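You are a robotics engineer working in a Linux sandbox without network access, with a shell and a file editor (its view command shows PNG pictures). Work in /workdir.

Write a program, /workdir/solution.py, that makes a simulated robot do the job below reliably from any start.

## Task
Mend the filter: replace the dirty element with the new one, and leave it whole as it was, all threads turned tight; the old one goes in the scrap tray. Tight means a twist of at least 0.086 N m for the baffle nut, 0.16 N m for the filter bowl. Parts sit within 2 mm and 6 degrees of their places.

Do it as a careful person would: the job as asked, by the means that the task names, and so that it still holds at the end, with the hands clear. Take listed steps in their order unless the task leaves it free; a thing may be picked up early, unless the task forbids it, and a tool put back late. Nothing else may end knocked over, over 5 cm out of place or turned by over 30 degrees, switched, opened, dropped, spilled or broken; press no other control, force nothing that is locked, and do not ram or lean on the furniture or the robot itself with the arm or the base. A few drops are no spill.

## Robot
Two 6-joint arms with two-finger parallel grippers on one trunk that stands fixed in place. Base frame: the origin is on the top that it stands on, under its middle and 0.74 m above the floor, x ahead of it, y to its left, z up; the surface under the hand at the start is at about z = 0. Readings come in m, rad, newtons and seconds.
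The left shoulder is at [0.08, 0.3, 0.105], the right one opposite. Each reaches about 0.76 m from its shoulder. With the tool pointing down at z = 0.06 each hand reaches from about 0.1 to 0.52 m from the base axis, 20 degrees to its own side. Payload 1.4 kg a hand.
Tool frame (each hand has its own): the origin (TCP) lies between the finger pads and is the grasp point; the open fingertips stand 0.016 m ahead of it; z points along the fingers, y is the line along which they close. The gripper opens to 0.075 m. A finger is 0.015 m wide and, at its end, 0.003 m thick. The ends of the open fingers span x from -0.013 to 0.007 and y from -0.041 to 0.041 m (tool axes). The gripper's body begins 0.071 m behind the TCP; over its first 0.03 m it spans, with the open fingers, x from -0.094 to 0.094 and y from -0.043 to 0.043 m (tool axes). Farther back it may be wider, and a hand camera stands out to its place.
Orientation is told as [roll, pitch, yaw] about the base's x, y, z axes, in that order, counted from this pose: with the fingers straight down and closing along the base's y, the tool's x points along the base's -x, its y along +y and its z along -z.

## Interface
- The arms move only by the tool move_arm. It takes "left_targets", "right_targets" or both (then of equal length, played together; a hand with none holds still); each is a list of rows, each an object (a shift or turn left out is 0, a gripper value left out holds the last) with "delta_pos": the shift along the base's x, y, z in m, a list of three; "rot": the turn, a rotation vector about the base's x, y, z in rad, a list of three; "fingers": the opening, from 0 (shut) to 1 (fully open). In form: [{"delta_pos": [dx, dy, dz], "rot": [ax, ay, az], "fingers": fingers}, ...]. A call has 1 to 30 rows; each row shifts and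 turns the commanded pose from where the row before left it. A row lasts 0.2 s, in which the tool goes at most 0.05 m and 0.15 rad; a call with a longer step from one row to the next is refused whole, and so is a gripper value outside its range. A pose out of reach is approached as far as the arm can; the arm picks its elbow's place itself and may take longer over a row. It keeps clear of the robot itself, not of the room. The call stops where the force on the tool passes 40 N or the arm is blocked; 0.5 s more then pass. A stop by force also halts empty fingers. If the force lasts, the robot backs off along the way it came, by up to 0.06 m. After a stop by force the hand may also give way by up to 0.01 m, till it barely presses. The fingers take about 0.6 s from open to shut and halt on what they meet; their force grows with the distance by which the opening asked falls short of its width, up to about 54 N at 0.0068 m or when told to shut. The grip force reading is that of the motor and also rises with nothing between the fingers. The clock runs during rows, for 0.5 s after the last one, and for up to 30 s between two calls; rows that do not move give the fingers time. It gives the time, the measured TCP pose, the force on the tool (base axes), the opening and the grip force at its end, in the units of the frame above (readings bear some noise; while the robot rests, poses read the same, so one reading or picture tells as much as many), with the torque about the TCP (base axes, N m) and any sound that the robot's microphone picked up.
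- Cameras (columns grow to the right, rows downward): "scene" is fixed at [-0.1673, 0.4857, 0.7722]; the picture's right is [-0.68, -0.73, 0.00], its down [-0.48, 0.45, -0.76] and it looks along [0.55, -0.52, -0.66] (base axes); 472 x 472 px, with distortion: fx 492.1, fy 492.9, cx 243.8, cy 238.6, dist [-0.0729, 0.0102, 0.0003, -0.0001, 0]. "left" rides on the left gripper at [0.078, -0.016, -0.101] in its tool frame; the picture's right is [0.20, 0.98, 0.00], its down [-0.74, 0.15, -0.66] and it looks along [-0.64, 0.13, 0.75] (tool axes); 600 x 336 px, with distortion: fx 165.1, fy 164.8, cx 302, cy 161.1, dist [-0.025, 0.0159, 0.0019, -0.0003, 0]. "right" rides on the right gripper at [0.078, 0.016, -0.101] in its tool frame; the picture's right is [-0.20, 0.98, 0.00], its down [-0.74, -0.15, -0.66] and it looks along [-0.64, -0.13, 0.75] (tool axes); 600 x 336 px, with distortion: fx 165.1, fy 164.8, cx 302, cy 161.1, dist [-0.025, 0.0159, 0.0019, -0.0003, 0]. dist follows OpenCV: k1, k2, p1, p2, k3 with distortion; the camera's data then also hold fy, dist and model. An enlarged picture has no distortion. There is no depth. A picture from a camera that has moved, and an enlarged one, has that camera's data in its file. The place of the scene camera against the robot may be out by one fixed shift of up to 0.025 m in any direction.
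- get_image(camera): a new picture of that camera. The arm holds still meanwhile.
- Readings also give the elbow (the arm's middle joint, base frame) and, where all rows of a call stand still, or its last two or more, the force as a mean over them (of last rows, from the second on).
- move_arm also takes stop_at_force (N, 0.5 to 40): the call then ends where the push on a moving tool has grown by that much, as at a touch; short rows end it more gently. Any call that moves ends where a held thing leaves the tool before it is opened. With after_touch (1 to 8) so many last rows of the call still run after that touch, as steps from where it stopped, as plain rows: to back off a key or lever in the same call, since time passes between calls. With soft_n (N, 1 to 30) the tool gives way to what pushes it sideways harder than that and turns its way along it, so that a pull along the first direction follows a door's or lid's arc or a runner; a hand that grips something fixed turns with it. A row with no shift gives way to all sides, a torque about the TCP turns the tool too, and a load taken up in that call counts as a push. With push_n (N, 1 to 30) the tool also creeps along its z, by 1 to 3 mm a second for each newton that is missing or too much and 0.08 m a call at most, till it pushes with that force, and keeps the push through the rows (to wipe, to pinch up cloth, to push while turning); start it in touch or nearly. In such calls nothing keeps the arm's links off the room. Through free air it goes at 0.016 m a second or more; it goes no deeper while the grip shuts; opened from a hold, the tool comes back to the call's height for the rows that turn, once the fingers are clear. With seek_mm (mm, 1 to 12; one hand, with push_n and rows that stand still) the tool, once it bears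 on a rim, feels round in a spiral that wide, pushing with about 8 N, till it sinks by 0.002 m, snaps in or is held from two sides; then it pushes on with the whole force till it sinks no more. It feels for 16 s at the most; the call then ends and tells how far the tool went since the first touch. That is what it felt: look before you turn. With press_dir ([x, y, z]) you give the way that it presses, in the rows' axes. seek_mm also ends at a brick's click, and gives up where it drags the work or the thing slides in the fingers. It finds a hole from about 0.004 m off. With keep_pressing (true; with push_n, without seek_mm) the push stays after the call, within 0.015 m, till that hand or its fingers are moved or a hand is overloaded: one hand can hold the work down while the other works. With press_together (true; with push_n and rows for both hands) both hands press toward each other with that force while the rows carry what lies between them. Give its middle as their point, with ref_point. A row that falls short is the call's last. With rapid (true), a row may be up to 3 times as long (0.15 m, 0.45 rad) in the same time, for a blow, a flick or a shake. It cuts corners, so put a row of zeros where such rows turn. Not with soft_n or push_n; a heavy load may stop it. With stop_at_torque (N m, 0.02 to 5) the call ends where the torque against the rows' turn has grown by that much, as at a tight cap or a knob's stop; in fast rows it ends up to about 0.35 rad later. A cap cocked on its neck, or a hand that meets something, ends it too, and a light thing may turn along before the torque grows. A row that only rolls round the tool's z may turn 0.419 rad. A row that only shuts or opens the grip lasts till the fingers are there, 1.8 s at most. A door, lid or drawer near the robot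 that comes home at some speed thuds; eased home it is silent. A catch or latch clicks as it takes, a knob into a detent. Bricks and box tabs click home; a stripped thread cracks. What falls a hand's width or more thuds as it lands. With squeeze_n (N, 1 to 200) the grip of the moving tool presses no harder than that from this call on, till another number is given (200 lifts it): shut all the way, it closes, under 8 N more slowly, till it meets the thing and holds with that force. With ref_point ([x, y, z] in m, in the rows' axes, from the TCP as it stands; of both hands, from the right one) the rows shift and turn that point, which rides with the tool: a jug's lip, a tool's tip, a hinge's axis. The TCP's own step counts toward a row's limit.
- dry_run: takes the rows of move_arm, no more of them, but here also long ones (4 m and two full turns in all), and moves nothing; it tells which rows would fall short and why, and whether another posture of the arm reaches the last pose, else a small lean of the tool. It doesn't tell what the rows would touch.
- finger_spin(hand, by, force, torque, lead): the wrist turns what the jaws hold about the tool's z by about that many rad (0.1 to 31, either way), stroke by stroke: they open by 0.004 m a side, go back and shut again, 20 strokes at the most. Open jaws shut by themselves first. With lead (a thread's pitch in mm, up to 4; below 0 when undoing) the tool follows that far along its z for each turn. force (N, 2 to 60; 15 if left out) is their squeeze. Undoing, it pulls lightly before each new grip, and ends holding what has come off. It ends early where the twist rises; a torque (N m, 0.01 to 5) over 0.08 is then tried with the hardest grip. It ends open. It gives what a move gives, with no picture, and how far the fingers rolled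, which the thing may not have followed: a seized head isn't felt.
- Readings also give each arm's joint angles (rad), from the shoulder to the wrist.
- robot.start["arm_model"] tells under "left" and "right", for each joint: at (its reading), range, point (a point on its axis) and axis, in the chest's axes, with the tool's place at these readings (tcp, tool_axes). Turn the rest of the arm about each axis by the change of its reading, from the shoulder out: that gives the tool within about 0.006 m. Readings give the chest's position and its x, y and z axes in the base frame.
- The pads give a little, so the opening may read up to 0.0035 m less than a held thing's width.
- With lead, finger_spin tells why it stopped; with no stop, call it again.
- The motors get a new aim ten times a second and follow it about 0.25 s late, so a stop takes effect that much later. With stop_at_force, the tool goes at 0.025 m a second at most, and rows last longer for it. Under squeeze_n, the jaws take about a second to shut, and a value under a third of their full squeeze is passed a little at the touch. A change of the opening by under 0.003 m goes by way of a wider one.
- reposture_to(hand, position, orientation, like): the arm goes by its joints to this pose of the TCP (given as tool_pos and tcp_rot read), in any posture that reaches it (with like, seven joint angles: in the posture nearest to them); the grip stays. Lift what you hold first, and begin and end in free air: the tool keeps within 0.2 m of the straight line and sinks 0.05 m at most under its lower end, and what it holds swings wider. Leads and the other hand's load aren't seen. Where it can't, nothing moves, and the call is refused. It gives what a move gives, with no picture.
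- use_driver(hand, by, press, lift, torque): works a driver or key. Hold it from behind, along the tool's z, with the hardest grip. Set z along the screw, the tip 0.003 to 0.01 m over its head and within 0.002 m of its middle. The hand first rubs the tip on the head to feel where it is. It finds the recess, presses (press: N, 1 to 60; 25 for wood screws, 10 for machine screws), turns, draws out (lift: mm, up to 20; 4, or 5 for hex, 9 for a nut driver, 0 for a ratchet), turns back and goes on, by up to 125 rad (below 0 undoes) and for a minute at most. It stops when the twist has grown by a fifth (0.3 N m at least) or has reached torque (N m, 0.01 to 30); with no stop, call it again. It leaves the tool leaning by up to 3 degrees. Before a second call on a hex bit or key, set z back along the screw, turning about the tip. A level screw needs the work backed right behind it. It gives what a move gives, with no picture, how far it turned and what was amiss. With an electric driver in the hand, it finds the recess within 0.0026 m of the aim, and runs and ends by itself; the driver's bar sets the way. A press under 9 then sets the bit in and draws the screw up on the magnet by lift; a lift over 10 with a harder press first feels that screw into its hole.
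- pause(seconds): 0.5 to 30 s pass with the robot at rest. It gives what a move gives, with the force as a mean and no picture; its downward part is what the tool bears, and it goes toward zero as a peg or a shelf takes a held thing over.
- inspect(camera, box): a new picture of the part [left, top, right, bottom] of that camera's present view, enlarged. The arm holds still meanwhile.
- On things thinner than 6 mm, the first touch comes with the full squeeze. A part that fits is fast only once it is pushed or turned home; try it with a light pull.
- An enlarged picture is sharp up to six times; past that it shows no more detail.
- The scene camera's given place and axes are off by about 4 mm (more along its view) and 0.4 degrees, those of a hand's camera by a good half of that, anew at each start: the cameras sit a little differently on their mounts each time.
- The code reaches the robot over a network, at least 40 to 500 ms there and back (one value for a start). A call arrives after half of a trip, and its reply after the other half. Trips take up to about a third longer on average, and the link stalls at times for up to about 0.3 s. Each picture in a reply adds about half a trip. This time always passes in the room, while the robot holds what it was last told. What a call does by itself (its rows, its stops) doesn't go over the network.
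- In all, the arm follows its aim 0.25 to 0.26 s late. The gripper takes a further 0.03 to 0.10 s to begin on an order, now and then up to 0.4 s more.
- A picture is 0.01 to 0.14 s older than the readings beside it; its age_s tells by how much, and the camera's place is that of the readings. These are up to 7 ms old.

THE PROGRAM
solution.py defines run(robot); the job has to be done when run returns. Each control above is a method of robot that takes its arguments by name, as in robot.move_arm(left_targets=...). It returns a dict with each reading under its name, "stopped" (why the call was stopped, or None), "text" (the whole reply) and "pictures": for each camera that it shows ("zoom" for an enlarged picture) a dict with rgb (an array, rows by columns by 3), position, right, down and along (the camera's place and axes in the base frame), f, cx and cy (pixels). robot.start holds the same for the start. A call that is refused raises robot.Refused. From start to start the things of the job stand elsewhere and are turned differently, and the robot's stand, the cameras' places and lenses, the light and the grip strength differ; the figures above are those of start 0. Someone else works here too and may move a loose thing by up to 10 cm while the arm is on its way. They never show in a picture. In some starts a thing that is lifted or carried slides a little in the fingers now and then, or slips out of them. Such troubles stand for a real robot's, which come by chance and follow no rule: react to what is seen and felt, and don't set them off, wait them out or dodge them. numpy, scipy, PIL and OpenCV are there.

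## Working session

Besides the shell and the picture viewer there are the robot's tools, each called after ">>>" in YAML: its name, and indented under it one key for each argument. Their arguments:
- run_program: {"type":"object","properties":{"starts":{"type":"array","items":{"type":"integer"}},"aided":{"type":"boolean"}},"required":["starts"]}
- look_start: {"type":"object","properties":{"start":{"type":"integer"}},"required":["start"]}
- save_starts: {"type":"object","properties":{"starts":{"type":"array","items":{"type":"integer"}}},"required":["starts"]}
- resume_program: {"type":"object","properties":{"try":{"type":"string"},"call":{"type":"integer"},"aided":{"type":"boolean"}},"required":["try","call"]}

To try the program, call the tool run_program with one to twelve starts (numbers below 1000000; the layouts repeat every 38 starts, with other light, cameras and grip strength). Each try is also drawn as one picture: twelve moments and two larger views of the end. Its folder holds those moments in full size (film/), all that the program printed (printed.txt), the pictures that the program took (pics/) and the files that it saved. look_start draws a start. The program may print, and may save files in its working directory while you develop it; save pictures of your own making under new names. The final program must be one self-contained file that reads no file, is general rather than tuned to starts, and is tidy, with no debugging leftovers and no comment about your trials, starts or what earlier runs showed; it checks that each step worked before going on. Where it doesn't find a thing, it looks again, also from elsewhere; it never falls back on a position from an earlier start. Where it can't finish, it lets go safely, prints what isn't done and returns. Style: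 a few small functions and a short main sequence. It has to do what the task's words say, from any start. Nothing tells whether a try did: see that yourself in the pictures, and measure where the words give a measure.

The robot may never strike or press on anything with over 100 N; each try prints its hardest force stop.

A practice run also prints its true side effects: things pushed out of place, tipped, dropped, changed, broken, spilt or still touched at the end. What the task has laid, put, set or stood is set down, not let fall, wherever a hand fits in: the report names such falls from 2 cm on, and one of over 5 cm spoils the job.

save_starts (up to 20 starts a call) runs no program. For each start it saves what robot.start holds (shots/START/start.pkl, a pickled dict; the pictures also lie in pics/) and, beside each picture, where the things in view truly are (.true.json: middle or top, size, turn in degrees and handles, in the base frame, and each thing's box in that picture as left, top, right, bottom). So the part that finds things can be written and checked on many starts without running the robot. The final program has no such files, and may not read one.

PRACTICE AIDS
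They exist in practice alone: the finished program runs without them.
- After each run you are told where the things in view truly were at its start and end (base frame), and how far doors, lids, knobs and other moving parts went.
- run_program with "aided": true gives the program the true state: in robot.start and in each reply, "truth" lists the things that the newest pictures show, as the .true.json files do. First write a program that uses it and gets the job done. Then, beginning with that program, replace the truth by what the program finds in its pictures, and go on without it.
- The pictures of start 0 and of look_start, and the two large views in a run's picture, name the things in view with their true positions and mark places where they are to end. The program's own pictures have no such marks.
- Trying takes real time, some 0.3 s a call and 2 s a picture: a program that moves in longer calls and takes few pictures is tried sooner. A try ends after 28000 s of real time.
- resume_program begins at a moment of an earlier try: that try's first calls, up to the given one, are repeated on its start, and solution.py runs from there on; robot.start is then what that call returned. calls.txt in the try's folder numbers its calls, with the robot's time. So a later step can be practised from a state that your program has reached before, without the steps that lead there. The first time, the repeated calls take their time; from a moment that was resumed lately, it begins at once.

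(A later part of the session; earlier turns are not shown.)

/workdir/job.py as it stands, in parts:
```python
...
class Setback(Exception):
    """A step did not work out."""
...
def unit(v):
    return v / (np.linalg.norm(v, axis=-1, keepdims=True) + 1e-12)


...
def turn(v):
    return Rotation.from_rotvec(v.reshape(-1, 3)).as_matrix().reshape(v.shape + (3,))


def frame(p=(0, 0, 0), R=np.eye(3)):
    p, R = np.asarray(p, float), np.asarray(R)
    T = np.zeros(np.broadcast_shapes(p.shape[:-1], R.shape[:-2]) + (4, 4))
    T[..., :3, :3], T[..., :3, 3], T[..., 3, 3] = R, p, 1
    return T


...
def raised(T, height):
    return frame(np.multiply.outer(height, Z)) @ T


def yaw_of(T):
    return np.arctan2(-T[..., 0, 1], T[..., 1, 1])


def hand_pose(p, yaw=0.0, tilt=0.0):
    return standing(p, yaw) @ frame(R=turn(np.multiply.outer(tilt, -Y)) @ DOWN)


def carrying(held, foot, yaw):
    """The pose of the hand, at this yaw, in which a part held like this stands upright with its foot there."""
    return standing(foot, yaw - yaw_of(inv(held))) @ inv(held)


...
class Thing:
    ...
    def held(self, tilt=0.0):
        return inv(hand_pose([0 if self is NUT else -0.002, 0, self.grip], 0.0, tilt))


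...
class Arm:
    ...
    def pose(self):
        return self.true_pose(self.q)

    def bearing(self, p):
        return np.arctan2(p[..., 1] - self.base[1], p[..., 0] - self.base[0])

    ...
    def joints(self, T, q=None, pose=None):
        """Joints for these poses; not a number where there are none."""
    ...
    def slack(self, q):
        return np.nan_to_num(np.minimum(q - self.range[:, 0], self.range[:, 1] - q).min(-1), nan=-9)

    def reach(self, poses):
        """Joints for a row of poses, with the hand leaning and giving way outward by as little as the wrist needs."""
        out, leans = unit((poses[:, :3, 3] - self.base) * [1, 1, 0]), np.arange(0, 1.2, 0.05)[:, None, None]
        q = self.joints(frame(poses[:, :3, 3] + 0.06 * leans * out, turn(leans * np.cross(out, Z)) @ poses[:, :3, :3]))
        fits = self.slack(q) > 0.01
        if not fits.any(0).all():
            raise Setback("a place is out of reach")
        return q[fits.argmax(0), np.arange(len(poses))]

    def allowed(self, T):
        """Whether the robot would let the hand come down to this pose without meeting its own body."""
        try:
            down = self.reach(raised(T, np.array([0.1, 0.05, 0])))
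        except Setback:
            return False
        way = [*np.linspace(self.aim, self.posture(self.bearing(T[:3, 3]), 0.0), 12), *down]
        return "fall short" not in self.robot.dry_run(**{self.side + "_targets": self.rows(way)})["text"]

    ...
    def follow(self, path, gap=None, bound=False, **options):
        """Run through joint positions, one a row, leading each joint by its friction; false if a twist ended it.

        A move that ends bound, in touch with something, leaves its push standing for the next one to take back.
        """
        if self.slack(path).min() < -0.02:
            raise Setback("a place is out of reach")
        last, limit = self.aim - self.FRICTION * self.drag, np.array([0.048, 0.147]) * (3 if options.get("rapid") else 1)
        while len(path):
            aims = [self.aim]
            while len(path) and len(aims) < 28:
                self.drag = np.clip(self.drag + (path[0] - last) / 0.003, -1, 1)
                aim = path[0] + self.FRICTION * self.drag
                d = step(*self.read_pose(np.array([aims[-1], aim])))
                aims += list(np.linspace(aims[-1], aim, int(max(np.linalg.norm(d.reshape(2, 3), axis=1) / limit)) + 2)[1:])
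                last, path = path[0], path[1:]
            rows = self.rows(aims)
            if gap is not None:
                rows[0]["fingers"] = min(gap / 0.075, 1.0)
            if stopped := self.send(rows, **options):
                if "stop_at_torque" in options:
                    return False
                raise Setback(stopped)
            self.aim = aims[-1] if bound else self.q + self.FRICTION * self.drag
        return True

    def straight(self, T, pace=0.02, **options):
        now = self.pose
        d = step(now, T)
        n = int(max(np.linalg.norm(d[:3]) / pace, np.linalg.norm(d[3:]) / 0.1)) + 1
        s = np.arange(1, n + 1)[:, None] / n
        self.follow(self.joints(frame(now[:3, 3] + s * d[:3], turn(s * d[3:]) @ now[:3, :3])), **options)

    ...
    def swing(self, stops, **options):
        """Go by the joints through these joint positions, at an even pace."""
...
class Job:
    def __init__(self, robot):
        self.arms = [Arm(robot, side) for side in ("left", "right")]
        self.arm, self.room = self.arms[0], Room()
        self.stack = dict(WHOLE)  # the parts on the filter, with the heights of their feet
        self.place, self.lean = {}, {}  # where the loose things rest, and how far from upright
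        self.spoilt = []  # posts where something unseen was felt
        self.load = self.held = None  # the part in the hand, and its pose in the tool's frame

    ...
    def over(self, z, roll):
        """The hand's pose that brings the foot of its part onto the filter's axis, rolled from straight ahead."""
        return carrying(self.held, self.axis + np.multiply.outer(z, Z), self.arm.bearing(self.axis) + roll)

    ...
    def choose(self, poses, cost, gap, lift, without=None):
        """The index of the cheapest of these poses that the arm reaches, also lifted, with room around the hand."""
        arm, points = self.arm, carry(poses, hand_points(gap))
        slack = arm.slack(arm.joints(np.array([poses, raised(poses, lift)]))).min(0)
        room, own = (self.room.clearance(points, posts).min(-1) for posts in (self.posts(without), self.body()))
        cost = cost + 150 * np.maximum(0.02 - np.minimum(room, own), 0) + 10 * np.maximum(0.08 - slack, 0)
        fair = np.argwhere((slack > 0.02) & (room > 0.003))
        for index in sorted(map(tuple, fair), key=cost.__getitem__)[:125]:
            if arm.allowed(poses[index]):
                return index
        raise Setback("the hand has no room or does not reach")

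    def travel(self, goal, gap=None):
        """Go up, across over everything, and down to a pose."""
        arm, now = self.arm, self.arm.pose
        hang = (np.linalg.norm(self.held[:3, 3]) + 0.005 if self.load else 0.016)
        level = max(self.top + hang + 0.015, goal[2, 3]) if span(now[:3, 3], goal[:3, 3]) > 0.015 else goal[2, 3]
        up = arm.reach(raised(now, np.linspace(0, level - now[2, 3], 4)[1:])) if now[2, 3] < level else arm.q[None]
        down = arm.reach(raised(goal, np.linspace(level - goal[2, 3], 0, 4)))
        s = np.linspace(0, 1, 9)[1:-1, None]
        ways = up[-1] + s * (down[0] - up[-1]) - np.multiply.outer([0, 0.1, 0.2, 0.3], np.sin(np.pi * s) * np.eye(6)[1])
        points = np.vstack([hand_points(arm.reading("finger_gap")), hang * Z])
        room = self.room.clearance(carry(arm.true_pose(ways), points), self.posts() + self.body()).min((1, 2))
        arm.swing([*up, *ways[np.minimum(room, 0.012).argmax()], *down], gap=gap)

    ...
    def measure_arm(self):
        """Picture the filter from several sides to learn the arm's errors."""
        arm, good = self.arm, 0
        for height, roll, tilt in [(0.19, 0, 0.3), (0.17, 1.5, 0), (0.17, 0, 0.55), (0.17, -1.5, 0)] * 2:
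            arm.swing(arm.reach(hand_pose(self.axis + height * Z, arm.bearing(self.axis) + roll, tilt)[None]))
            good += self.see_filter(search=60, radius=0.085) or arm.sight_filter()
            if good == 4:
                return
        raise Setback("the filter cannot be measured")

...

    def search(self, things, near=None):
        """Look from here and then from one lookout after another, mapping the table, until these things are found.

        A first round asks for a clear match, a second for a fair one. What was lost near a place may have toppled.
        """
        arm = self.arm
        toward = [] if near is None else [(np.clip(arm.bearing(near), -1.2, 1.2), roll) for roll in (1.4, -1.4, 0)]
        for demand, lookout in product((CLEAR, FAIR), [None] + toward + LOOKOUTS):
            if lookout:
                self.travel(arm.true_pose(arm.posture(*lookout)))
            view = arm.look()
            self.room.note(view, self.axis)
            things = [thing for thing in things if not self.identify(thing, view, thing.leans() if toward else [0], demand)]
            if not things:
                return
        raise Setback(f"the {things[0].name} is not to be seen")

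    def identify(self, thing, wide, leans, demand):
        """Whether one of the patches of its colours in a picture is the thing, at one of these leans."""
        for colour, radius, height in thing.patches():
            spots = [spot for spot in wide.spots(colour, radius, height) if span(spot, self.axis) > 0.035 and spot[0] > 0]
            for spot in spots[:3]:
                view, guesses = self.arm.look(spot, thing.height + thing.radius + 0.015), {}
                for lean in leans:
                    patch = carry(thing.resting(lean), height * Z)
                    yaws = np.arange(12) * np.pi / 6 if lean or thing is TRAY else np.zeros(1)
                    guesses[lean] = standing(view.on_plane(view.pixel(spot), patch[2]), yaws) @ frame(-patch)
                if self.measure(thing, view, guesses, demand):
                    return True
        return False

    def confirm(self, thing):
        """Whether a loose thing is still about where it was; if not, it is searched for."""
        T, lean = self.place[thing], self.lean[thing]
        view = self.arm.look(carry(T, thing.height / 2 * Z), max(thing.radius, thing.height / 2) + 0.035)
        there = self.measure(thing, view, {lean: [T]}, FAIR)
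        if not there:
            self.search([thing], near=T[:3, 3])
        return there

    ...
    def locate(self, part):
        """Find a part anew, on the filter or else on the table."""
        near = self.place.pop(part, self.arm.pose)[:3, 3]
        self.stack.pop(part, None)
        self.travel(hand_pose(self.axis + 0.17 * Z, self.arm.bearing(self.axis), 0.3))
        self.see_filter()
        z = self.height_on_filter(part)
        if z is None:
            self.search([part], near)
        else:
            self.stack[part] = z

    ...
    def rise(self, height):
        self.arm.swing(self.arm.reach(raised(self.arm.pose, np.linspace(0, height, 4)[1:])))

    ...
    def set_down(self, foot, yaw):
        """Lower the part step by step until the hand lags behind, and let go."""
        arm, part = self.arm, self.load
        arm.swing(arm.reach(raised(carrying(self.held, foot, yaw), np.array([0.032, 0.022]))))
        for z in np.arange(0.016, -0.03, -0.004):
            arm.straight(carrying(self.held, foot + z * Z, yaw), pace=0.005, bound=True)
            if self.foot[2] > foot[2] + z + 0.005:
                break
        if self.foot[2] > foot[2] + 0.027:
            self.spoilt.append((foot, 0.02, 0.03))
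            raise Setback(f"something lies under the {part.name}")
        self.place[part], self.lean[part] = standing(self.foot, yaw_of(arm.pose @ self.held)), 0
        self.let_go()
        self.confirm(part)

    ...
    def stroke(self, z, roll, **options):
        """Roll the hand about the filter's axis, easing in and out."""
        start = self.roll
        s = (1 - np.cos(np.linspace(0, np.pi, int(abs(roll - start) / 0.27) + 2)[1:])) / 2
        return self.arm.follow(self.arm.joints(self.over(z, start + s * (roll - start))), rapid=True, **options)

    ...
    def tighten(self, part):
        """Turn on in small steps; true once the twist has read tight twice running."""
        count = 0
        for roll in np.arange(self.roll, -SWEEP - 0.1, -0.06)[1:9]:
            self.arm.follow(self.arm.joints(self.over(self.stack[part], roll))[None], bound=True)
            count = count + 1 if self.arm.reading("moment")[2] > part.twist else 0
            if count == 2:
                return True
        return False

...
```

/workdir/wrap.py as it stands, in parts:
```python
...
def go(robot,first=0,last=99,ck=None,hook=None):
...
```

```bash
cd /workdir && python3 - <<'EOF'
s=open('job.py').read()
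def rep(a,b,n=1):
    global s
    assert s.count(a)==n,(s.count(a),a)
    s=s.replace(a,b)
a=s.index("    def reach(self, poses):");b=s.index("    def allowed")
s=s[:a]+'''    def reach(self, poses, free=False):
        """Joints for a row of poses, with the hand leaning outward by as little as the wrist needs.

        In free air it may lean far, and gives way outward as it does.
        """
        leans = np.r_[0, np.geomspace(0.012, 1.2, 24) if free else np.geomspace(0.01, 0.13, 10)][:, None, None]
        out = leans * unit((poses[:, :3, 3] - self.base) * [1, 1, 0])
        q = self.joints(frame(poses[:, :3, 3] + 0.06 * free * out, turn(np.cross(out, Z)) @ poses[:, :3, :3]))
        fits = self.slack(q) > 0.025
        if not fits.any(0).all():
            raise Setback("a place is out of reach")
        return q[fits.argmax(0), np.arange(len(poses))]

    def column(self, T, heights):
        """Joints for a way through free air at these heights over a pose."""
        return self.reach(raised(T, np.array(heights)), free=True)

'''+s[b:]
rep("down = self.reach(raised(T, np.array([0.1, 0.05, 0])))","down = self.column(T, [0.1, 0.05, 0])")
rep('''        if self.slack(path).min() < -0.02:
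            raise Setback("a place is out of reach")
''','')
rep("self.follow(self.joints(frame(now[:3, 3] + s * d[:3]","self.follow(self.reach(frame(now[:3, 3] + s * d[:3]")
rep("up = arm.reach(raised(now, np.linspace(0, level - now[2, 3], 4)[1:])) if","up = arm.column(now, np.linspace(0, level - now[2, 3], 4)[1:]) if")
rep("down = arm.reach(raised(goal, np.linspace(level - goal[2, 3], 0, 4)))","down = arm.column(goal, np.linspace(level - goal[2, 3], 0, 4))")
rep("arm.swing(arm.reach(hand_pose(self.axis + height * Z, arm.bearing(self.axis) + roll, tilt)[None]))","arm.swing(arm.column(hand_pose(self.axis, arm.bearing(self.axis) + roll, tilt), [height]))")
rep("self.arm.swing(self.arm.reach(raised(self.arm.pose, np.linspace(0, height, 4)[1:])))","self.arm.swing(self.arm.column(self.arm.pose, np.linspace(0, height, 4)[1:]))")
rep("arm.swing(arm.reach(raised(carrying(self.held, foot, yaw), np.array([0.032, 0.022]))))","arm.swing(arm.column(carrying(self.held, foot, yaw), [0.032, 0.022]))")
rep("self.arm.follow(self.arm.joints(self.over(z, start","self.arm.follow(self.arm.reach(self.over(z, start")
rep("self.arm.follow(self.arm.joints(self.over(self.stack[part], roll))[None], bound=True)","self.arm.follow(self.arm.reach(self.over(self.stack[part], roll)[None]), bound=True)")
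rep('''        """The index of the cheapest of these poses that the arm reaches, also lifted, with room around the hand."""''','''        """The index of the cheapest of these poses that the arm reaches with room around the hand, best also lifted."""''')
rep("slack = arm.slack(arm.joints(np.array([poses, raised(poses, lift)]))).min(0)","slack, lifted = arm.slack(arm.joints(np.array([poses, raised(poses, lift)])))")
rep("10 * np.maximum(0.08 - slack, 0)","10 * np.maximum(0.08 - np.minimum(slack, lifted), 0)")
rep("(slack > 0.02) & (room > 0.003)","(slack > 0.03) & (lifted > -0.1) & (room > 0.003)")
# keep the yaw of a lost thing
rep("def search(self, things, near=None):","def search(self, things, last=None):")
rep("What was lost near a place may have toppled.","A thing lost at a last pose may have toppled.")
rep("toward = [] if near is None else [(np.clip(arm.bearing(near), -1.2, 1.2), roll) for roll in (1.4, -1.4, 0)]","toward = [] if last is None else [(np.clip(arm.bearing(last[:3, 3]), -1.2, 1.2), roll) for roll in (1.4, -1.4, 0)]")
rep("if not self.identify(thing, view, thing.leans() if toward else [0], demand)]","if not self.identify(thing, view, last, demand)]")
rep('''    def identify(self, thing, wide, leans, demand):
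        """Whether one of the patches of its colours in a picture is the thing, at one of these leans."""
''','''    def identify(self, thing, wide, last, demand):
        """Whether one of the patches of its colours in a picture is the thing."""
        leans, yaw = ([0], 0.0) if last is None else (thing.leans(), yaw_of(last))
''')
rep("yaws = np.arange(12) * np.pi / 6 if lean or thing is TRAY else np.zeros(1)","yaws = yaw + np.arange(12 if lean or thing is TRAY else 1) * np.pi / 6")
rep("self.search([thing], near=T[:3, 3])","self.search([thing], last=T)")
rep("near = self.place.pop(part, self.arm.pose)[:3, 3]","last = self.place.pop(part, self.arm.pose @ self.held)")
rep("self.search([part], near)","self.search([part], last)")
rep("self.load = self.held = None  # the part in the hand, and its pose in the tool's frame","self.load, self.held = None, GUARD.held()  # the part in the hand, and its pose in the tool's frame")
open('job.py','w').write(s)
EOF
python3 -c "import job" && cat > solution.py <<'EOF'
import sys,os; sys.path.insert(0,'/workdir')
import wrap
def run(robot):
    done=[]
    def hook(j,i):
        if not done: j.arm.range[3,1]-=0.07; done.append(1)
    wrap.go(robot,first=1,ck='/workdir/runs/029_start44/ck_1.pkl',hook=hook)
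EOF
grep "=== STEP 1" runs/029_start44/log.txt
```

```text
[50 69] === STEP 1 take off the bowl guard
```

>>> resume_program:
  try: "029_start44"
  call: 50
  aided: true

```text
start 44: the program ran to its end; ended at 762 s after 368 calls; force stops 0; side effects: none; picture: runs/030_start44/film.png
truly, at the start (base frame, m): new element middle [0.099, 0.078, 0.014], turned -36.0 degrees; baffle nut middle [0.368, 0.075, 0.091], turned -90.0 degrees; filter bowl middle [0.368, 0.075, 0.086], turned -90.0 degrees; bowl guard middle [0.368, 0.075, 0.074], turned -90.0 degrees; dirty element middle [0.368, 0.075, 0.068], turned -90.0 degrees; scrap tray top [0.381, -0.04, 0.004], turned 68.0 degrees; green lens middle [0.328, 0.445, 0.029], turned 90.0 degrees; buzzer middle [0.418, 0.51, 0.014], turned 90.0 degrees; air filter leaflet middle [0.596, 0.124, 0.133], turned -95.0 degrees; red lens middle [0.298, 0.53, 0.029], turned 90.0 degrees; scrap tray middle [0.381, -0.04, 0.015], turned -112.0 degrees; signal tower leaflet middle [0.637, 0.635, 0.133], turned -90.0 degrees
truly, at the end (base frame, m): new element middle [0.368, 0.075, 0.068], turned -2.0 degrees; baffle nut middle [0.368, 0.075, 0.091], turned -60.0 degrees; filter bowl middle [0.368, 0.075, 0.086], turned 56.0 degrees; bowl guard middle [0.368, 0.075, 0.074], turned -90.0 degrees; dirty element middle [0.385, -0.036, 0.018], turned -81.0 degrees; scrap tray top [0.388, -0.035, 0.004], turned 72.0 degrees; green lens middle [0.328, 0.445, 0.029], turned 90.0 degrees; red lens middle [0.298, 0.53, 0.029], turned 90.0 degrees; buzzer middle [0.418, 0.51, 0.014], turned 90.0 degrees; scrap tray middle [0.388, -0.035, 0.015], turned -108.0 degrees; air filter leaflet middle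 [0.596, 0.124, 0.133], turned -95.0 degrees
Setback with the baffle nut: the baffle nut is not in the fingers as it should be
Setback with the baffle nut: the baffle nut is not in the fingers as it should be
DONE t 762 calls 418
```

```bash
cd /workdir && python3 ev.py 030; grep "take_off\|enters\|tighten\|press_home" runs/030_start44/log.txt | cut -c1-170
```

```text
start44 DONE t 762 calls 418 sv 50 tw [0.37, 0.72] [0.49, 0.62, 0.65] | s6@265 SB grip the baffle nut is not in the fingers as it should be  | s6@276 SB grip the baffle nut is not in the fingers as it should be 
[56 81] take_off bowl guard  tcp [376.3, 74.3, 173.1] roll 0.01 lean 17 gap 0.051 F [-3.7, 3.2, -4.0] Mz -0.03 foot-axis [0.4, 0.4, 132.0] 
[97 155] take_off filter bowl  tcp [377.4, 69.6, 140.3] roll 1.87 lean 1 gap 0.0432 F [4.6, -2.4, 0.8] Mz -0.01 foot-axis [0.0, -0.4, 106.4] 
[178 311] take_off baffle nut  tcp [378.1, 71.4, 118.0] roll 1.89 lean 0 gap 0.0191 F [4.1, -1.8, 1.9] Mz 0.02 foot-axis [-0.7, -0.3, 94.5] 
[199 338] take_off dirty element  tcp [377.1, 72.8, 112.2] roll -0.01 lean 17 gap 0.0235 F [3.6, -1.7, 0.5] Mz -0.01 foot-axis [-0.7, -0.4, 92.3] 
[228 376] enters new element True tcp [376.6, 74.0, 104.9] roll 0.00 lean 18 gap 0.0232 F [2.9, -1.5, 3.3] Mz 0.02 foot-axis [0.7, -0.3, 83.1] 
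[229 378] press_home new element  tcp [376.9, 73.2, 74.9] roll 0.00 lean 18 gap 0.0232 F [-3.2, 2.3, 2.4] Mz -0.01 foot-axis [1.1, -1.1, 53.2] 
[251 408] enters baffle nut True tcp [378.4, 70.6, 112.4] roll -1.87 lean 2 gap 0.0191 F [2.0, -1.2, 3.5] Mz -0.03 foot-axis [-0.7, -1.4, 90.1] 
[304 514] take_off baffle nut  tcp [377.5, 73.3, 117.7] roll 1.89 lean 0 gap 0.0191 F [6.4, -3.7, 2.6] Mz 0.05 foot-axis [-1.0, 0.8, 94.4] 
[314 527] enters baffle nut True tcp [379.6, 72.7, 111.3] roll -1.88 lean 2 gap 0.0191 F [4.9, -3.5, 5.6] Mz -0.01 foot-axis [0.2, -0.0, 87.1] 
[352 650] tighten baffle nut True tcp [379.5, 73.5, 105.9] roll -1.72 lean 0 gap 0.0188 F [6.5, -6.3, 3.5] Mz 0.37 foot-axis [0.4, -0.4, 82.9] 
[372 682] enters filter bowl True tcp [381.4, 73.4, 76.9] roll -1.89 lean 1 gap 0.0432 F [2.1, -1.6, 1.7] Mz -0.07 foot-axis [-0.2, -1.5, 46.0] 
[392 728] tighten filter bowl True tcp [375.7, 72.3, 78.6] roll 0.20 lean 1 gap 0.0429 F [-0.9, 0.8, -0.7] Mz 0.72 foot-axis [-1.2, -1.5, 43.7] 
[411 751] enters bowl guard True tcp [377.7, 74.2, 149.2] roll -0.00 lean 18 gap 0.051 F [3.1, -3.1, 3.3] Mz 0.05 foot-axis [0.4, 1.1, 103.9] 
[412 754] press_home bowl guard  tcp [377.6, 73.2, 89.1] roll -0.00 lean 18 gap 0.051 F [2.9, -1.3, 1.8] Mz -0.01 foot-axis [0.4, -0.1, 43.8] 
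```

```bash
cd /workdir; wc -l job.py; cat job.py | sed -n 1,420p
```

```text
1241 job.py
"""Mend an air filter: take it apart, swap the element, and put it together again.

One arm does the work, guided by the camera on its hand. Things are found by colour and measured by fitting
their outlines; the filter itself is the target against which the arm's own errors are measured.
"""
from dataclasses import dataclass
from functools import partial
from itertools import product
from typing import Callable

import cv2
import numpy as np
from scipy import ndimage
from scipy.spatial.transform import Rotation

X, Y, Z = np.eye(3)
DOWN = np.diag([-1.0, 1.0, -1.0])


class Setback(Exception):
    """A step did not work out."""


# Poses


def unit(v):
    return v / (np.linalg.norm(v, axis=-1, keepdims=True) + 1e-12)


def span(a, b):
    """Level distance between points."""
    return np.linalg.norm(a[..., :2] - b[..., :2], axis=-1)


def wrapped(angle):
    return (angle + np.pi) % (2 * np.pi) - np.pi


def turn(v):
    return Rotation.from_rotvec(v.reshape(-1, 3)).as_matrix().reshape(v.shape + (3,))


def frame(p=(0, 0, 0), R=np.eye(3)):
    p, R = np.asarray(p, float), np.asarray(R)
    T = np.zeros(np.broadcast_shapes(p.shape[:-1], R.shape[:-2]) + (4, 4))
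    T[..., :3, :3], T[..., :3, 3], T[..., 3, 3] = R, p, 1
    return T


def standing(p, yaw=0.0):
    return frame(p, turn(np.multiply.outer(yaw, Z)))


def inv(T):
    return np.linalg.inv(T)


def nudge(x):
    return frame(x[..., :3], turn(x[..., 3:]))


def step(A, B):
    """Shift and turn from pose A to pose B, in the axes that both are given in."""
    R = B[..., :3, :3] @ np.swapaxes(A[..., :3, :3], -1, -2)
    rotation = Rotation.from_matrix(R.reshape(-1, 3, 3)).as_rotvec().reshape(R.shape[:-1])
    return np.concatenate([B[..., :3, 3] - A[..., :3, 3], rotation], -1)


def offset(A, B):
    return step(np.eye(4), inv(A) @ B)


def carry(T, P):
    return P @ np.swapaxes(T[..., :3, :3], -1, -2) + (T[:3, 3] if T.ndim == 2 else T[..., None, :3, 3])


def raised(T, height):
    return frame(np.multiply.outer(height, Z)) @ T


def yaw_of(T):
    return np.arctan2(-T[..., 0, 1], T[..., 1, 1])


def hand_pose(p, yaw=0.0, tilt=0.0):
    return standing(p, yaw) @ frame(R=turn(np.multiply.outer(tilt, -Y)) @ DOWN)


def carrying(held, foot, yaw):
    """The pose of the hand, at this yaw, in which a part held like this stands upright with its foot there."""
    return standing(foot, yaw - yaw_of(inv(held))) @ inv(held)


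# Pictures

TONES = np.float32([[1 / 3, 1 / 3, 1 / 3], [1, -1, 0], [0.5, 0.5, -1]])
COLOURS = {  # bounds on how much lighter, redder and yellower than the table
    "table": [(-0.55, 0.55), (-0.1, 0.1), (-0.12, 0.12)],
    "red": [(-2, 1), (0.6, 3), (-1, 3)],
    "yellow": [(-1, 1), (-1, 0.5), (0.8, 3)],
    "brown": [(-1.3, -0.2), (0.25, 0.6), (0.38, 0.8)],
    "brass": [(-1.3, -0.15), (0.2, 0.6), (0.35, 0.95)],
    "white": [(-0.3, 2), (0.03, 0.3), (0.15, 0.55)],
    "black": [(-3, -0.6), (-0.2, 0.28), (-0.2, 0.4)],
}


class View:
    """A picture with its camera."""

    def __init__(self, picture, table=0):
        axes = np.array([picture["right"], picture["down"], picture["along"]]).T
        self.T = frame(picture["position"], Rotation.from_matrix(axes).as_matrix())
        self.f = np.array([picture["f"], picture.get("fy", picture["f"])])
        self.c = np.array([picture["cx"], picture["cy"]])
        self.k = picture.get("dist", (0, 0))
        self.size = np.array(picture["rgb"].shape[1::-1])
        self.log = np.log(cv2.GaussianBlur(picture["rgb"].astype(np.float32), (0, 0), 0.8) + 25)
        self.table = table

    def bend(self, x):
        r = np.minimum((x * x).sum(-1, keepdims=True), 6)
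        return 1 + self.k[0] * r + self.k[1] * r * r

    def pixel(self, P, T=np.eye(4)):
        d = carry(inv(self.T) @ T, P)
        x = d[..., :2] / np.maximum(d[..., 2:], 1e-3)
        return self.c + self.f * x * self.bend(x)

    def on_plane(self, uv, z):
        x = seen = (np.asarray(uv, float) - self.c) / self.f
        for _ in range(6):
            x = seen / self.bend(x)
        d = np.concatenate([x, np.ones_like(x[..., :1])], -1) @ self.T[:3, :3].T
        return self.T[:3, 3] + d * (z - self.T[2, 3]) / np.minimum(d[..., 2:], -1e-3)

    def holds(self, uv):
        return ((uv >= 2) & (uv <= self.size - 3)).all(-1)

    def eye(self, T=np.eye(4)):
        return carry(inv(T), self.T[:3, 3])

    def floor(self):
        return self.on_plane(np.dstack(np.meshgrid(*map(np.arange, self.size))), 0)

    def table_tone(self):
        floor = self.floor()
        near = (span(floor, self.eye()) < 0.3) & (abs(floor[..., 0] - 0.2) < 0.1)
        return np.median(self.log[near] @ TONES.T, axis=0)

    def mask(self, colour):
        tones, (low, high) = cv2.blur(self.log, (3, 3)) @ TONES.T - self.table, np.transpose(COLOURS[colour])
        return ((tones > low) & (tones < high)).all(-1)

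    def shows(self, colour, uv):
        u, v = np.moveaxis(np.clip(uv, 0, self.size - 1).round().astype(int), -1, 0)
        return self.mask(colour)[v, u] & self.holds(uv)

    def spots(self, colour, radius, z):
        """Where, at this height, patches of a colour and about this size lie; the likeliest first."""
        labels, _ = ndimage.label(ndimage.binary_closing(self.mask(colour)))
        table, found = self.mask("table"), []
        for label in np.flatnonzero(np.bincount(labels.ravel())[1:] >= 10) + 1:
            patch = np.uint8(labels == label)
            spot = self.on_plane(np.argwhere(patch).mean(0)[::-1], z)
            ahead = carry(inv(self.T), spot)
            size = patch.sum() * ahead[2] ** 3 / np.linalg.norm(ahead) / (np.pi * (radius * self.f[0]) ** 2)
            around = table[cv2.dilate(patch, np.ones((11, 11))) > cv2.dilate(patch, np.ones((5, 5)))].mean()
            if 0.1 < size < 4 and span(spot, self.eye()) < 0.65 and (around > 0.3 or colour in ("red", "yellow")):
                found.append((abs(np.log(size)) - around, spot))
        return [spot for _, spot in sorted(found, key=lambda entry: entry[0])]


# Outlines. A row of edges holds a point, the direction along the edge, the outward direction and the kind of contrast.

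ANY, BRIGHT, DARK, RED, BLUE, BRASS = range(6)
MIX = np.float32([[0, 0, 0], [.33, .33, .33], [-.33, -.33, -.33], [.5, -.3, -.2], [-.6, 0, .6], [.4, .2, -.6]])


def line(a, b, out, kind, gap=0.002):
    a, b = np.array(a, float), np.array(b, float)
    n = max(2, int(np.linalg.norm(b - a) / gap))
    s = (np.arange(n)[:, None] + 0.5) / n
    return np.hstack([a + s * (b - a), np.tile(np.r_[unit(b - a), out, kind], (n, 1))])


def circle(r, z, kind, sign=1):
    a = np.linspace(0, 2 * np.pi, int(np.clip(r / 0.0004, 16, 56)), endpoint=False)[:, None]
    d = np.cos(a) * X + np.sin(a) * Y
    return np.hstack([r * d + z * Z, np.cross(Z, d), sign * d, np.full_like(a, kind)])


def front(edges, eye, sign=1):
    return edges[sign * ((eye - edges[:, :3]) * edges[:, 6:9]).sum(1) > 0]


def rim(r, z, end, eye, kind):
    """The half of a cylinder's upper (end 1) or lower (end -1) rim that lies on its outline."""
    if (eye[2] - z) * end > 0:
        return front(circle(r, z, kind), eye, -1)
    edges = front(circle(r, z, kind), eye)
    edges[:, 6:9] = end * Z
    return edges


def flanks(r, low, high, eye, kind):
    e = unit(eye * [1, 1, 0])
    k = min(r / np.hypot(*eye[:2]), 1)
    sides = [k * e + s * np.sqrt(1 - k * k) * np.cross(Z, e) for s in (1, -1)]
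    return np.vstack([line(r * d + low * Z, r * d + high * Z, d, kind, 0.0015) for d in sides])


def cylinder(r, low, high, eye, kind):
    return np.vstack([flanks(r, low, high, eye, kind), rim(r, low, -1, eye, kind), rim(r, high, 1, eye, kind)])


def placed(model, T, eye):
    edges, R = model(carry(inv(T), eye)), T[:3, :3].T
    return np.hstack([carry(T, edges[:, :3]), edges[:, 3:6] @ R, edges[:, 6:9] @ R, edges[:, 9:]])


def past_cylinder(edges, eye, r, low, high, T=np.eye(4), behind=False):
    """Those of the edges that a cylinder does not hide, nor, if asked, stand behind."""
    P, eye = carry(inv(T), edges[:, :3]), carry(inv(T), eye)
    d = eye - P
    a, b = (d[:, :2] ** 2).sum(1), (P * d)[:, :2].sum(1)
    root = np.sqrt(np.maximum(b * b - a * ((P[:, :2] ** 2).sum(1) - r * r), 0))
    ends = (np.array([[low], [high]]) - P[:, 2]) / d[:, 2]
    first, last = np.maximum((-b - root) / a, ends.min(0)), np.minimum((root - b) / a, ends.max(0))
    return edges[np.maximum(first, -1 if behind else 0.004) >= last]


def past_box(edges, eye, low, high):
    a, b = ((np.array(corner) - edges[:, :3]) / (eye - edges[:, :3]) for corner in (low, high))
    return edges[np.maximum(np.minimum(a, b).max(1), 0.004) >= np.maximum(a, b).min(1)]


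def head_edges(eye):
    """The filter's foot plate, the blue plugs in its ports and its label."""
    plugs = [frame(0.0245 * Z, turn(s * np.pi / 2 * X)) for s in (1, -1)]
    edges = [placed(lambda e: cylinder(0.008, 0.0355, 0.0395, e, BLUE), T, eye) for T in plugs]
    for out, along, a, b in [side for s in (1, -1) for side in ((s * X, Y, 0.035, 0.0475), (s * Y, X, 0.0495, 0.033))]:
        if not a < eye @ out < a + 0.02:
            middle = a * out + 0.004 * Z
            edges.append(line(middle - b * along, middle + b * along, out, BRIGHT if eye @ out > a else ANY, 0.003))
    if eye[0] < -0.05:
        corners = [[-0.028, y, z] for y, z in ((-0.022, 0.014), (0.022, 0.014), (0.022, 0.036), (-0.022, 0.036))]
        edges += [line(corners[i], corners[i - 3], out, BRIGHT) for i, out in enumerate((-Z, Y, Z, -Y))]
    edges = past_box(np.vstack(edges), eye, [-0.0275, -0.0275, 0], [0.0275, 0.0275, 0.044])
    for T in plugs:
        edges = past_cylinder(past_cylinder(edges, eye, 0.0095, 0.028, 0.035, T), eye, 0.0077, 0.028, 0.039, T)
    return edges


def guard_edges(eye):
    inner = [front(circle(0.023, 0.06, RED, -1), eye, -1)] * int(eye[2] > 0.08)
    return np.vstack([cylinder(0.026, 0, 0.06, eye, RED), *inner])


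def drain_edges(eye):
    collar = np.vstack([rim(0.0043, 0.0742, -1, eye, BRASS), flanks(0.0043, 0.0742, 0.078, eye, BRASS)])
    return np.vstack([rim(0.003, 0.084, 1, eye, BRASS), collar])


def bowl_edges(eye):
    """The dark ring at the foot of the clear bowl, as far as the dome does not veil it; its flanks, dome and drain."""
    upper = front(circle(0.022, 0.0092, DARK), eye)
    upper[:, 6:9] = Z
    inner = np.vstack([front(circle(0.019, 0, DARK, -1), eye), front(circle(0.019, 0.0092, DARK, -1), eye, -1)])
    inner = inner[abs(inner[:, :3] @ np.cross(Z, unit(eye * [1, 1, 0]))) < 0.016]
    ring = np.vstack([rim(0.022, 0, -1, eye, DARK), rim(0.022, 0.0092, 1, eye, DARK), upper, inner])
    glass = [flanks(0.022, 0.012, 0.06, eye, ANY)[::3], front(circle(0.02, 0.07, BRIGHT), eye)]
    return np.vstack([past_cylinder(ring, eye, 0.021, 0.07, 0.074), *glass, drain_edges(eye)])


def nut_edges(eye):
    flange = np.vstack([rim(0.0144, 0, -1, eye, DARK), rim(0.0144, 0.002, 1, eye, DARK)])
    knob = np.vstack([rim(0.01, 0.0174, 1, eye, DARK), flanks(0.01, 0.006, 0.017, eye, DARK)])
    return np.vstack([past_cylinder(flange, eye, 0.0105, 0.0025, 0.018, behind=True),
                      past_cylinder(knob, eye, 0.0148, 0, 0.002, behind=True)])


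def element_edges(eye):
    face = [front(circle(0.012, 0.028, ANY), eye), circle(0.005, 0.028, ANY)] * int(eye[2] > 0.05)
    return np.vstack([cylinder(0.012, 0, 0.028, eye, ANY), *face])


def tray_edges(eye):
    sides = [side for s in (1, -1) for side in ((s * X, Y, 0.05, 0.034), (s * Y, X, 0.04, 0.044))]
    middles = [a * out + (0.001 if eye @ out > a else 0.029) * Z for out, _, a, _ in sides]
    return np.vstack([line(m - b * along, m + b * along, out, BRASS, 0.003) for m, (out, along, _, b) in zip(middles, sides)])


def finger_edges(gap):
    edges = []
    for s in (1, -1):
        profile = (0.0003, 0.0152), (0.0029, 0.0152), (0.0087, -0.0135), (0.018, -0.034)
        a, b, c, d = [[0.0052, s * (gap / 2 + y), z] for y, z in profile]
        edges += [line(a, b, Z, DARK, 0.0003), line(b, c, s * Y, DARK, 0.001), line(c, d, s * Y, DARK, 0.001)]
    return np.vstack(edges)


def filter_edges(stack):
    """The outline of the filter with these parts on it, the innermost first, each at its height."""
    def model(eye):
        edges = head_edges(eye) if BOWL in stack else np.vstack([head_edges(eye), circle(0.0174, 0.054, DARK)])
        edges = past_cylinder(past_cylinder(edges, eye, 0.017, 0.044, 0.0535), eye, 0.0045, 0.054, 0.092)
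        for part, z in stack.items():
            edges = past_cylinder(edges, eye, part.radius + 0.0005, z, z + part.height)
        shown = [(part.edges, z) for part, z in stack.items()][-1:] + [(drain_edges, BOWL.seat)] * (GUARD in stack)
        return np.vstack([edges] + [placed(outline, frame(z * Z), eye) for outline, z in shown])
    return model


# The things of the job


@dataclass(frozen=True)
class Thing:
    name: str
    edges: Callable
    colour: str
    match: tuple  # the share of its outline that a picture usually shows: upright, and toppled
    radius: float
    height: float
    width: float = 0  # the opening that reads when it is gripped
    grip: float = 0  # height of the TCP over its foot
    tilt: float = 0  # of the hand that takes it
    squeeze: float = 0
    seat: float = 0  # height of its foot when it sits on the filter
    mouth: float = 0  # height at which its foot is held up when it is not centred
    turns: float = 0
    pitch: float = 0
    twist: float = 0  # the reading, with the wrist's friction, at which it is safely tight

    def patches(self):
        """The colour, radius and height of what shows from afar: of the clear bowl, its drain and its ring."""
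        if self is BOWL:
            return [(self.colour, 0.005, 0.078), ("black", 0.012, 0.005)]
        return [(self.colour, self.radius, self.height / 2)]

    def leans(self):
        """The angles from upright at which it can come to rest."""
        return {TRAY: [0], NUT: [0, 1.84, np.pi]}.get(self, [0, np.pi / 2])

    def resting(self, lean):
        """Its pose with its middle over the origin and its top fallen toward x."""
        height = abs(self.radius * np.sin(lean) + self.height / 2 * np.cos(lean))
        return frame(height * Z, turn(lean * Y)) @ frame(-self.height / 2 * Z)

    def held(self, tilt=0.0):
        return inv(hand_pose([0 if self is NUT else -0.002, 0, self.grip], 0.0, tilt))


GUARD = Thing("bowl guard", guard_edges, "red", (0.75, 0.7), 0.026, 0.06, 0.0512, 0.044, 0.3, 25, 0.044, 0.114)
BOWL = Thing("filter bowl", bowl_edges, "brass", (0.6, 0.48), 0.022, 0.084, 0.0432, 0.034, 0, 30, 0.044, 0.0535, 2, 0.0025, 0.4)
NUT = Thing("baffle nut", nut_edges, "black", (0.9, 0.85), 0.0145, 0.018, 0.0192, 0.023, 0, 36, 0.082, 0.09, 6, 0.00125, 0.24)
OLD = Thing("dirty element", element_edges, "brown", (0.76, 0.88), 0.012, 0.028, 0.0232, 0.023, 0.3, 12, 0.054, 0.09)
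NEW = Thing("new element", element_edges, "white", (0.76, 0.88), 0.012, 0.028, 0.0232, 0.023, 0.3, 12, 0.054, 0.09)
TRAY = Thing("scrap tray", tray_edges, "yellow", (0.62,), 0.055, 0.03)
WHOLE = {part: part.seat for part in (OLD, NUT, BOWL, GUARD)}
STUD_TOP, TRAY_FLOOR = 0.09, 0.004


# Fitting an outline to a picture


def drawn(view, edges, T):
    uv = view.pixel(edges[:, :3], T)
    along = unit(view.pixel(edges[:, :3] + 1e-4 * edges[:, 3:6], T) - uv)
    out = along[:, ::-1] * [1, -1]
    out *= np.sign(((view.pixel(edges[:, :3] + 1e-4 * edges[:, 6:9], T) - uv) * out).sum(1))[:, None]
    return uv, along, out


def contrast(drop, kind):
    signed = np.einsum("n...c,nc->n...", drop, MIX[kind])
    signed[kind == ANY] = 0.8 * np.sqrt((drop[kind == ANY] ** 2).mean(-1))
    return np.maximum(signed, 0)


def nearest_edges(view, uv, along, out, kind, spread):
    """How many pixels outward of each point the picture has an edge of its kind, and how clear that is."""
    reach = round(max(3 * spread, 3) + 2)
    s = np.arange(-reach, reach + 0.1, 0.5)
    scans = [np.float32(uv[:, None] + out[:, None] * s[:, None] + side * along[:, None]) for side in (-1.5, 0, 1.5)]
    colour = np.mean([cv2.remap(view.log, at, None, cv2.INTER_LINEAR, borderMode=cv2.BORDER_REPLICATE) for at in scans], 0)
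    g = contrast(colour[:, :-4] - colour[:, 4:], kind)
    a, b, c, s = g[:, :-2], g[:, 1:-1], g[:, 2:], s[3:-3]
    merit = ((b >= a) & (b > c)) * b / (b + 0.08) * np.exp(-0.5 * (s / (spread + 0.7)) ** 2)
    best = np.arange(len(uv)), merit.argmax(1)
    a, b, c = a[best], b[best], c[best]
    miss = s[best[1]] + 0.5 * np.clip(0.5 * (a - c) / np.minimum(a - 2 * b + c, -1e-6), -0.5, 0.5)
    return miss, (merit[best] > 0) * view.holds(uv) * b * b / (b * b + 0.05 ** 2)


def best_shift(view, edges, T, search, coarse=3):
    """The shift in pixels, up to search, that lays the most of these edges on edges of the picture."""
    uv, _, out = drawn(view, edges, T)
    small = cv2.resize(view.log, None, fx=1 / coarse, fy=1 / coarse, interpolation=cv2.INTER_AREA)
    m = int(search / coarse)
    du, dv = [np.pad(cv2.Sobel(small, cv2.CV_32F, *d, scale=-0.25), [(2 * m, 2 * m)] * 2 + [(0, 0)]) for d in ((1, 0), (0, 1))]
    cells = np.round((uv + 0.5) / coarse - 0.5).astype(int) + m
    inside = ((cells >= 0) & (cells < np.array(du.shape[1::-1]) - 2 * m)).all(1)
    votes = np.zeros((2 * m + 1, 2 * m + 1), np.float32)
    for (u, v), n, kind in zip(cells[inside], np.float32(out[inside]), edges[inside, 9:].astype(int)):
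        window = np.s_[v:v + 2 * m + 1, u:u + 2 * m + 1]
        g = contrast((du[window] * n[0] + dv[window] * n[1])[None], kind)[0]
        votes += g / (g + 0.1)
    v, u = np.unravel_index(cv2.GaussianBlur(votes, (0, 0), 0.8).argmax(), votes.shape)
    return np.array([u - m, v - m]) * coarse


class Fit:
    """The pose T near a guess at which a model's edges lie on the picture's; score is the share that do."""

    def __init__(self, view, model, guess, doubt, search=0, spread=5):
        doubt = np.asarray(doubt, float)
        prior = np.linalg.inv(np.diag(doubt ** 2) if doubt.ndim == 1 else doubt)
```

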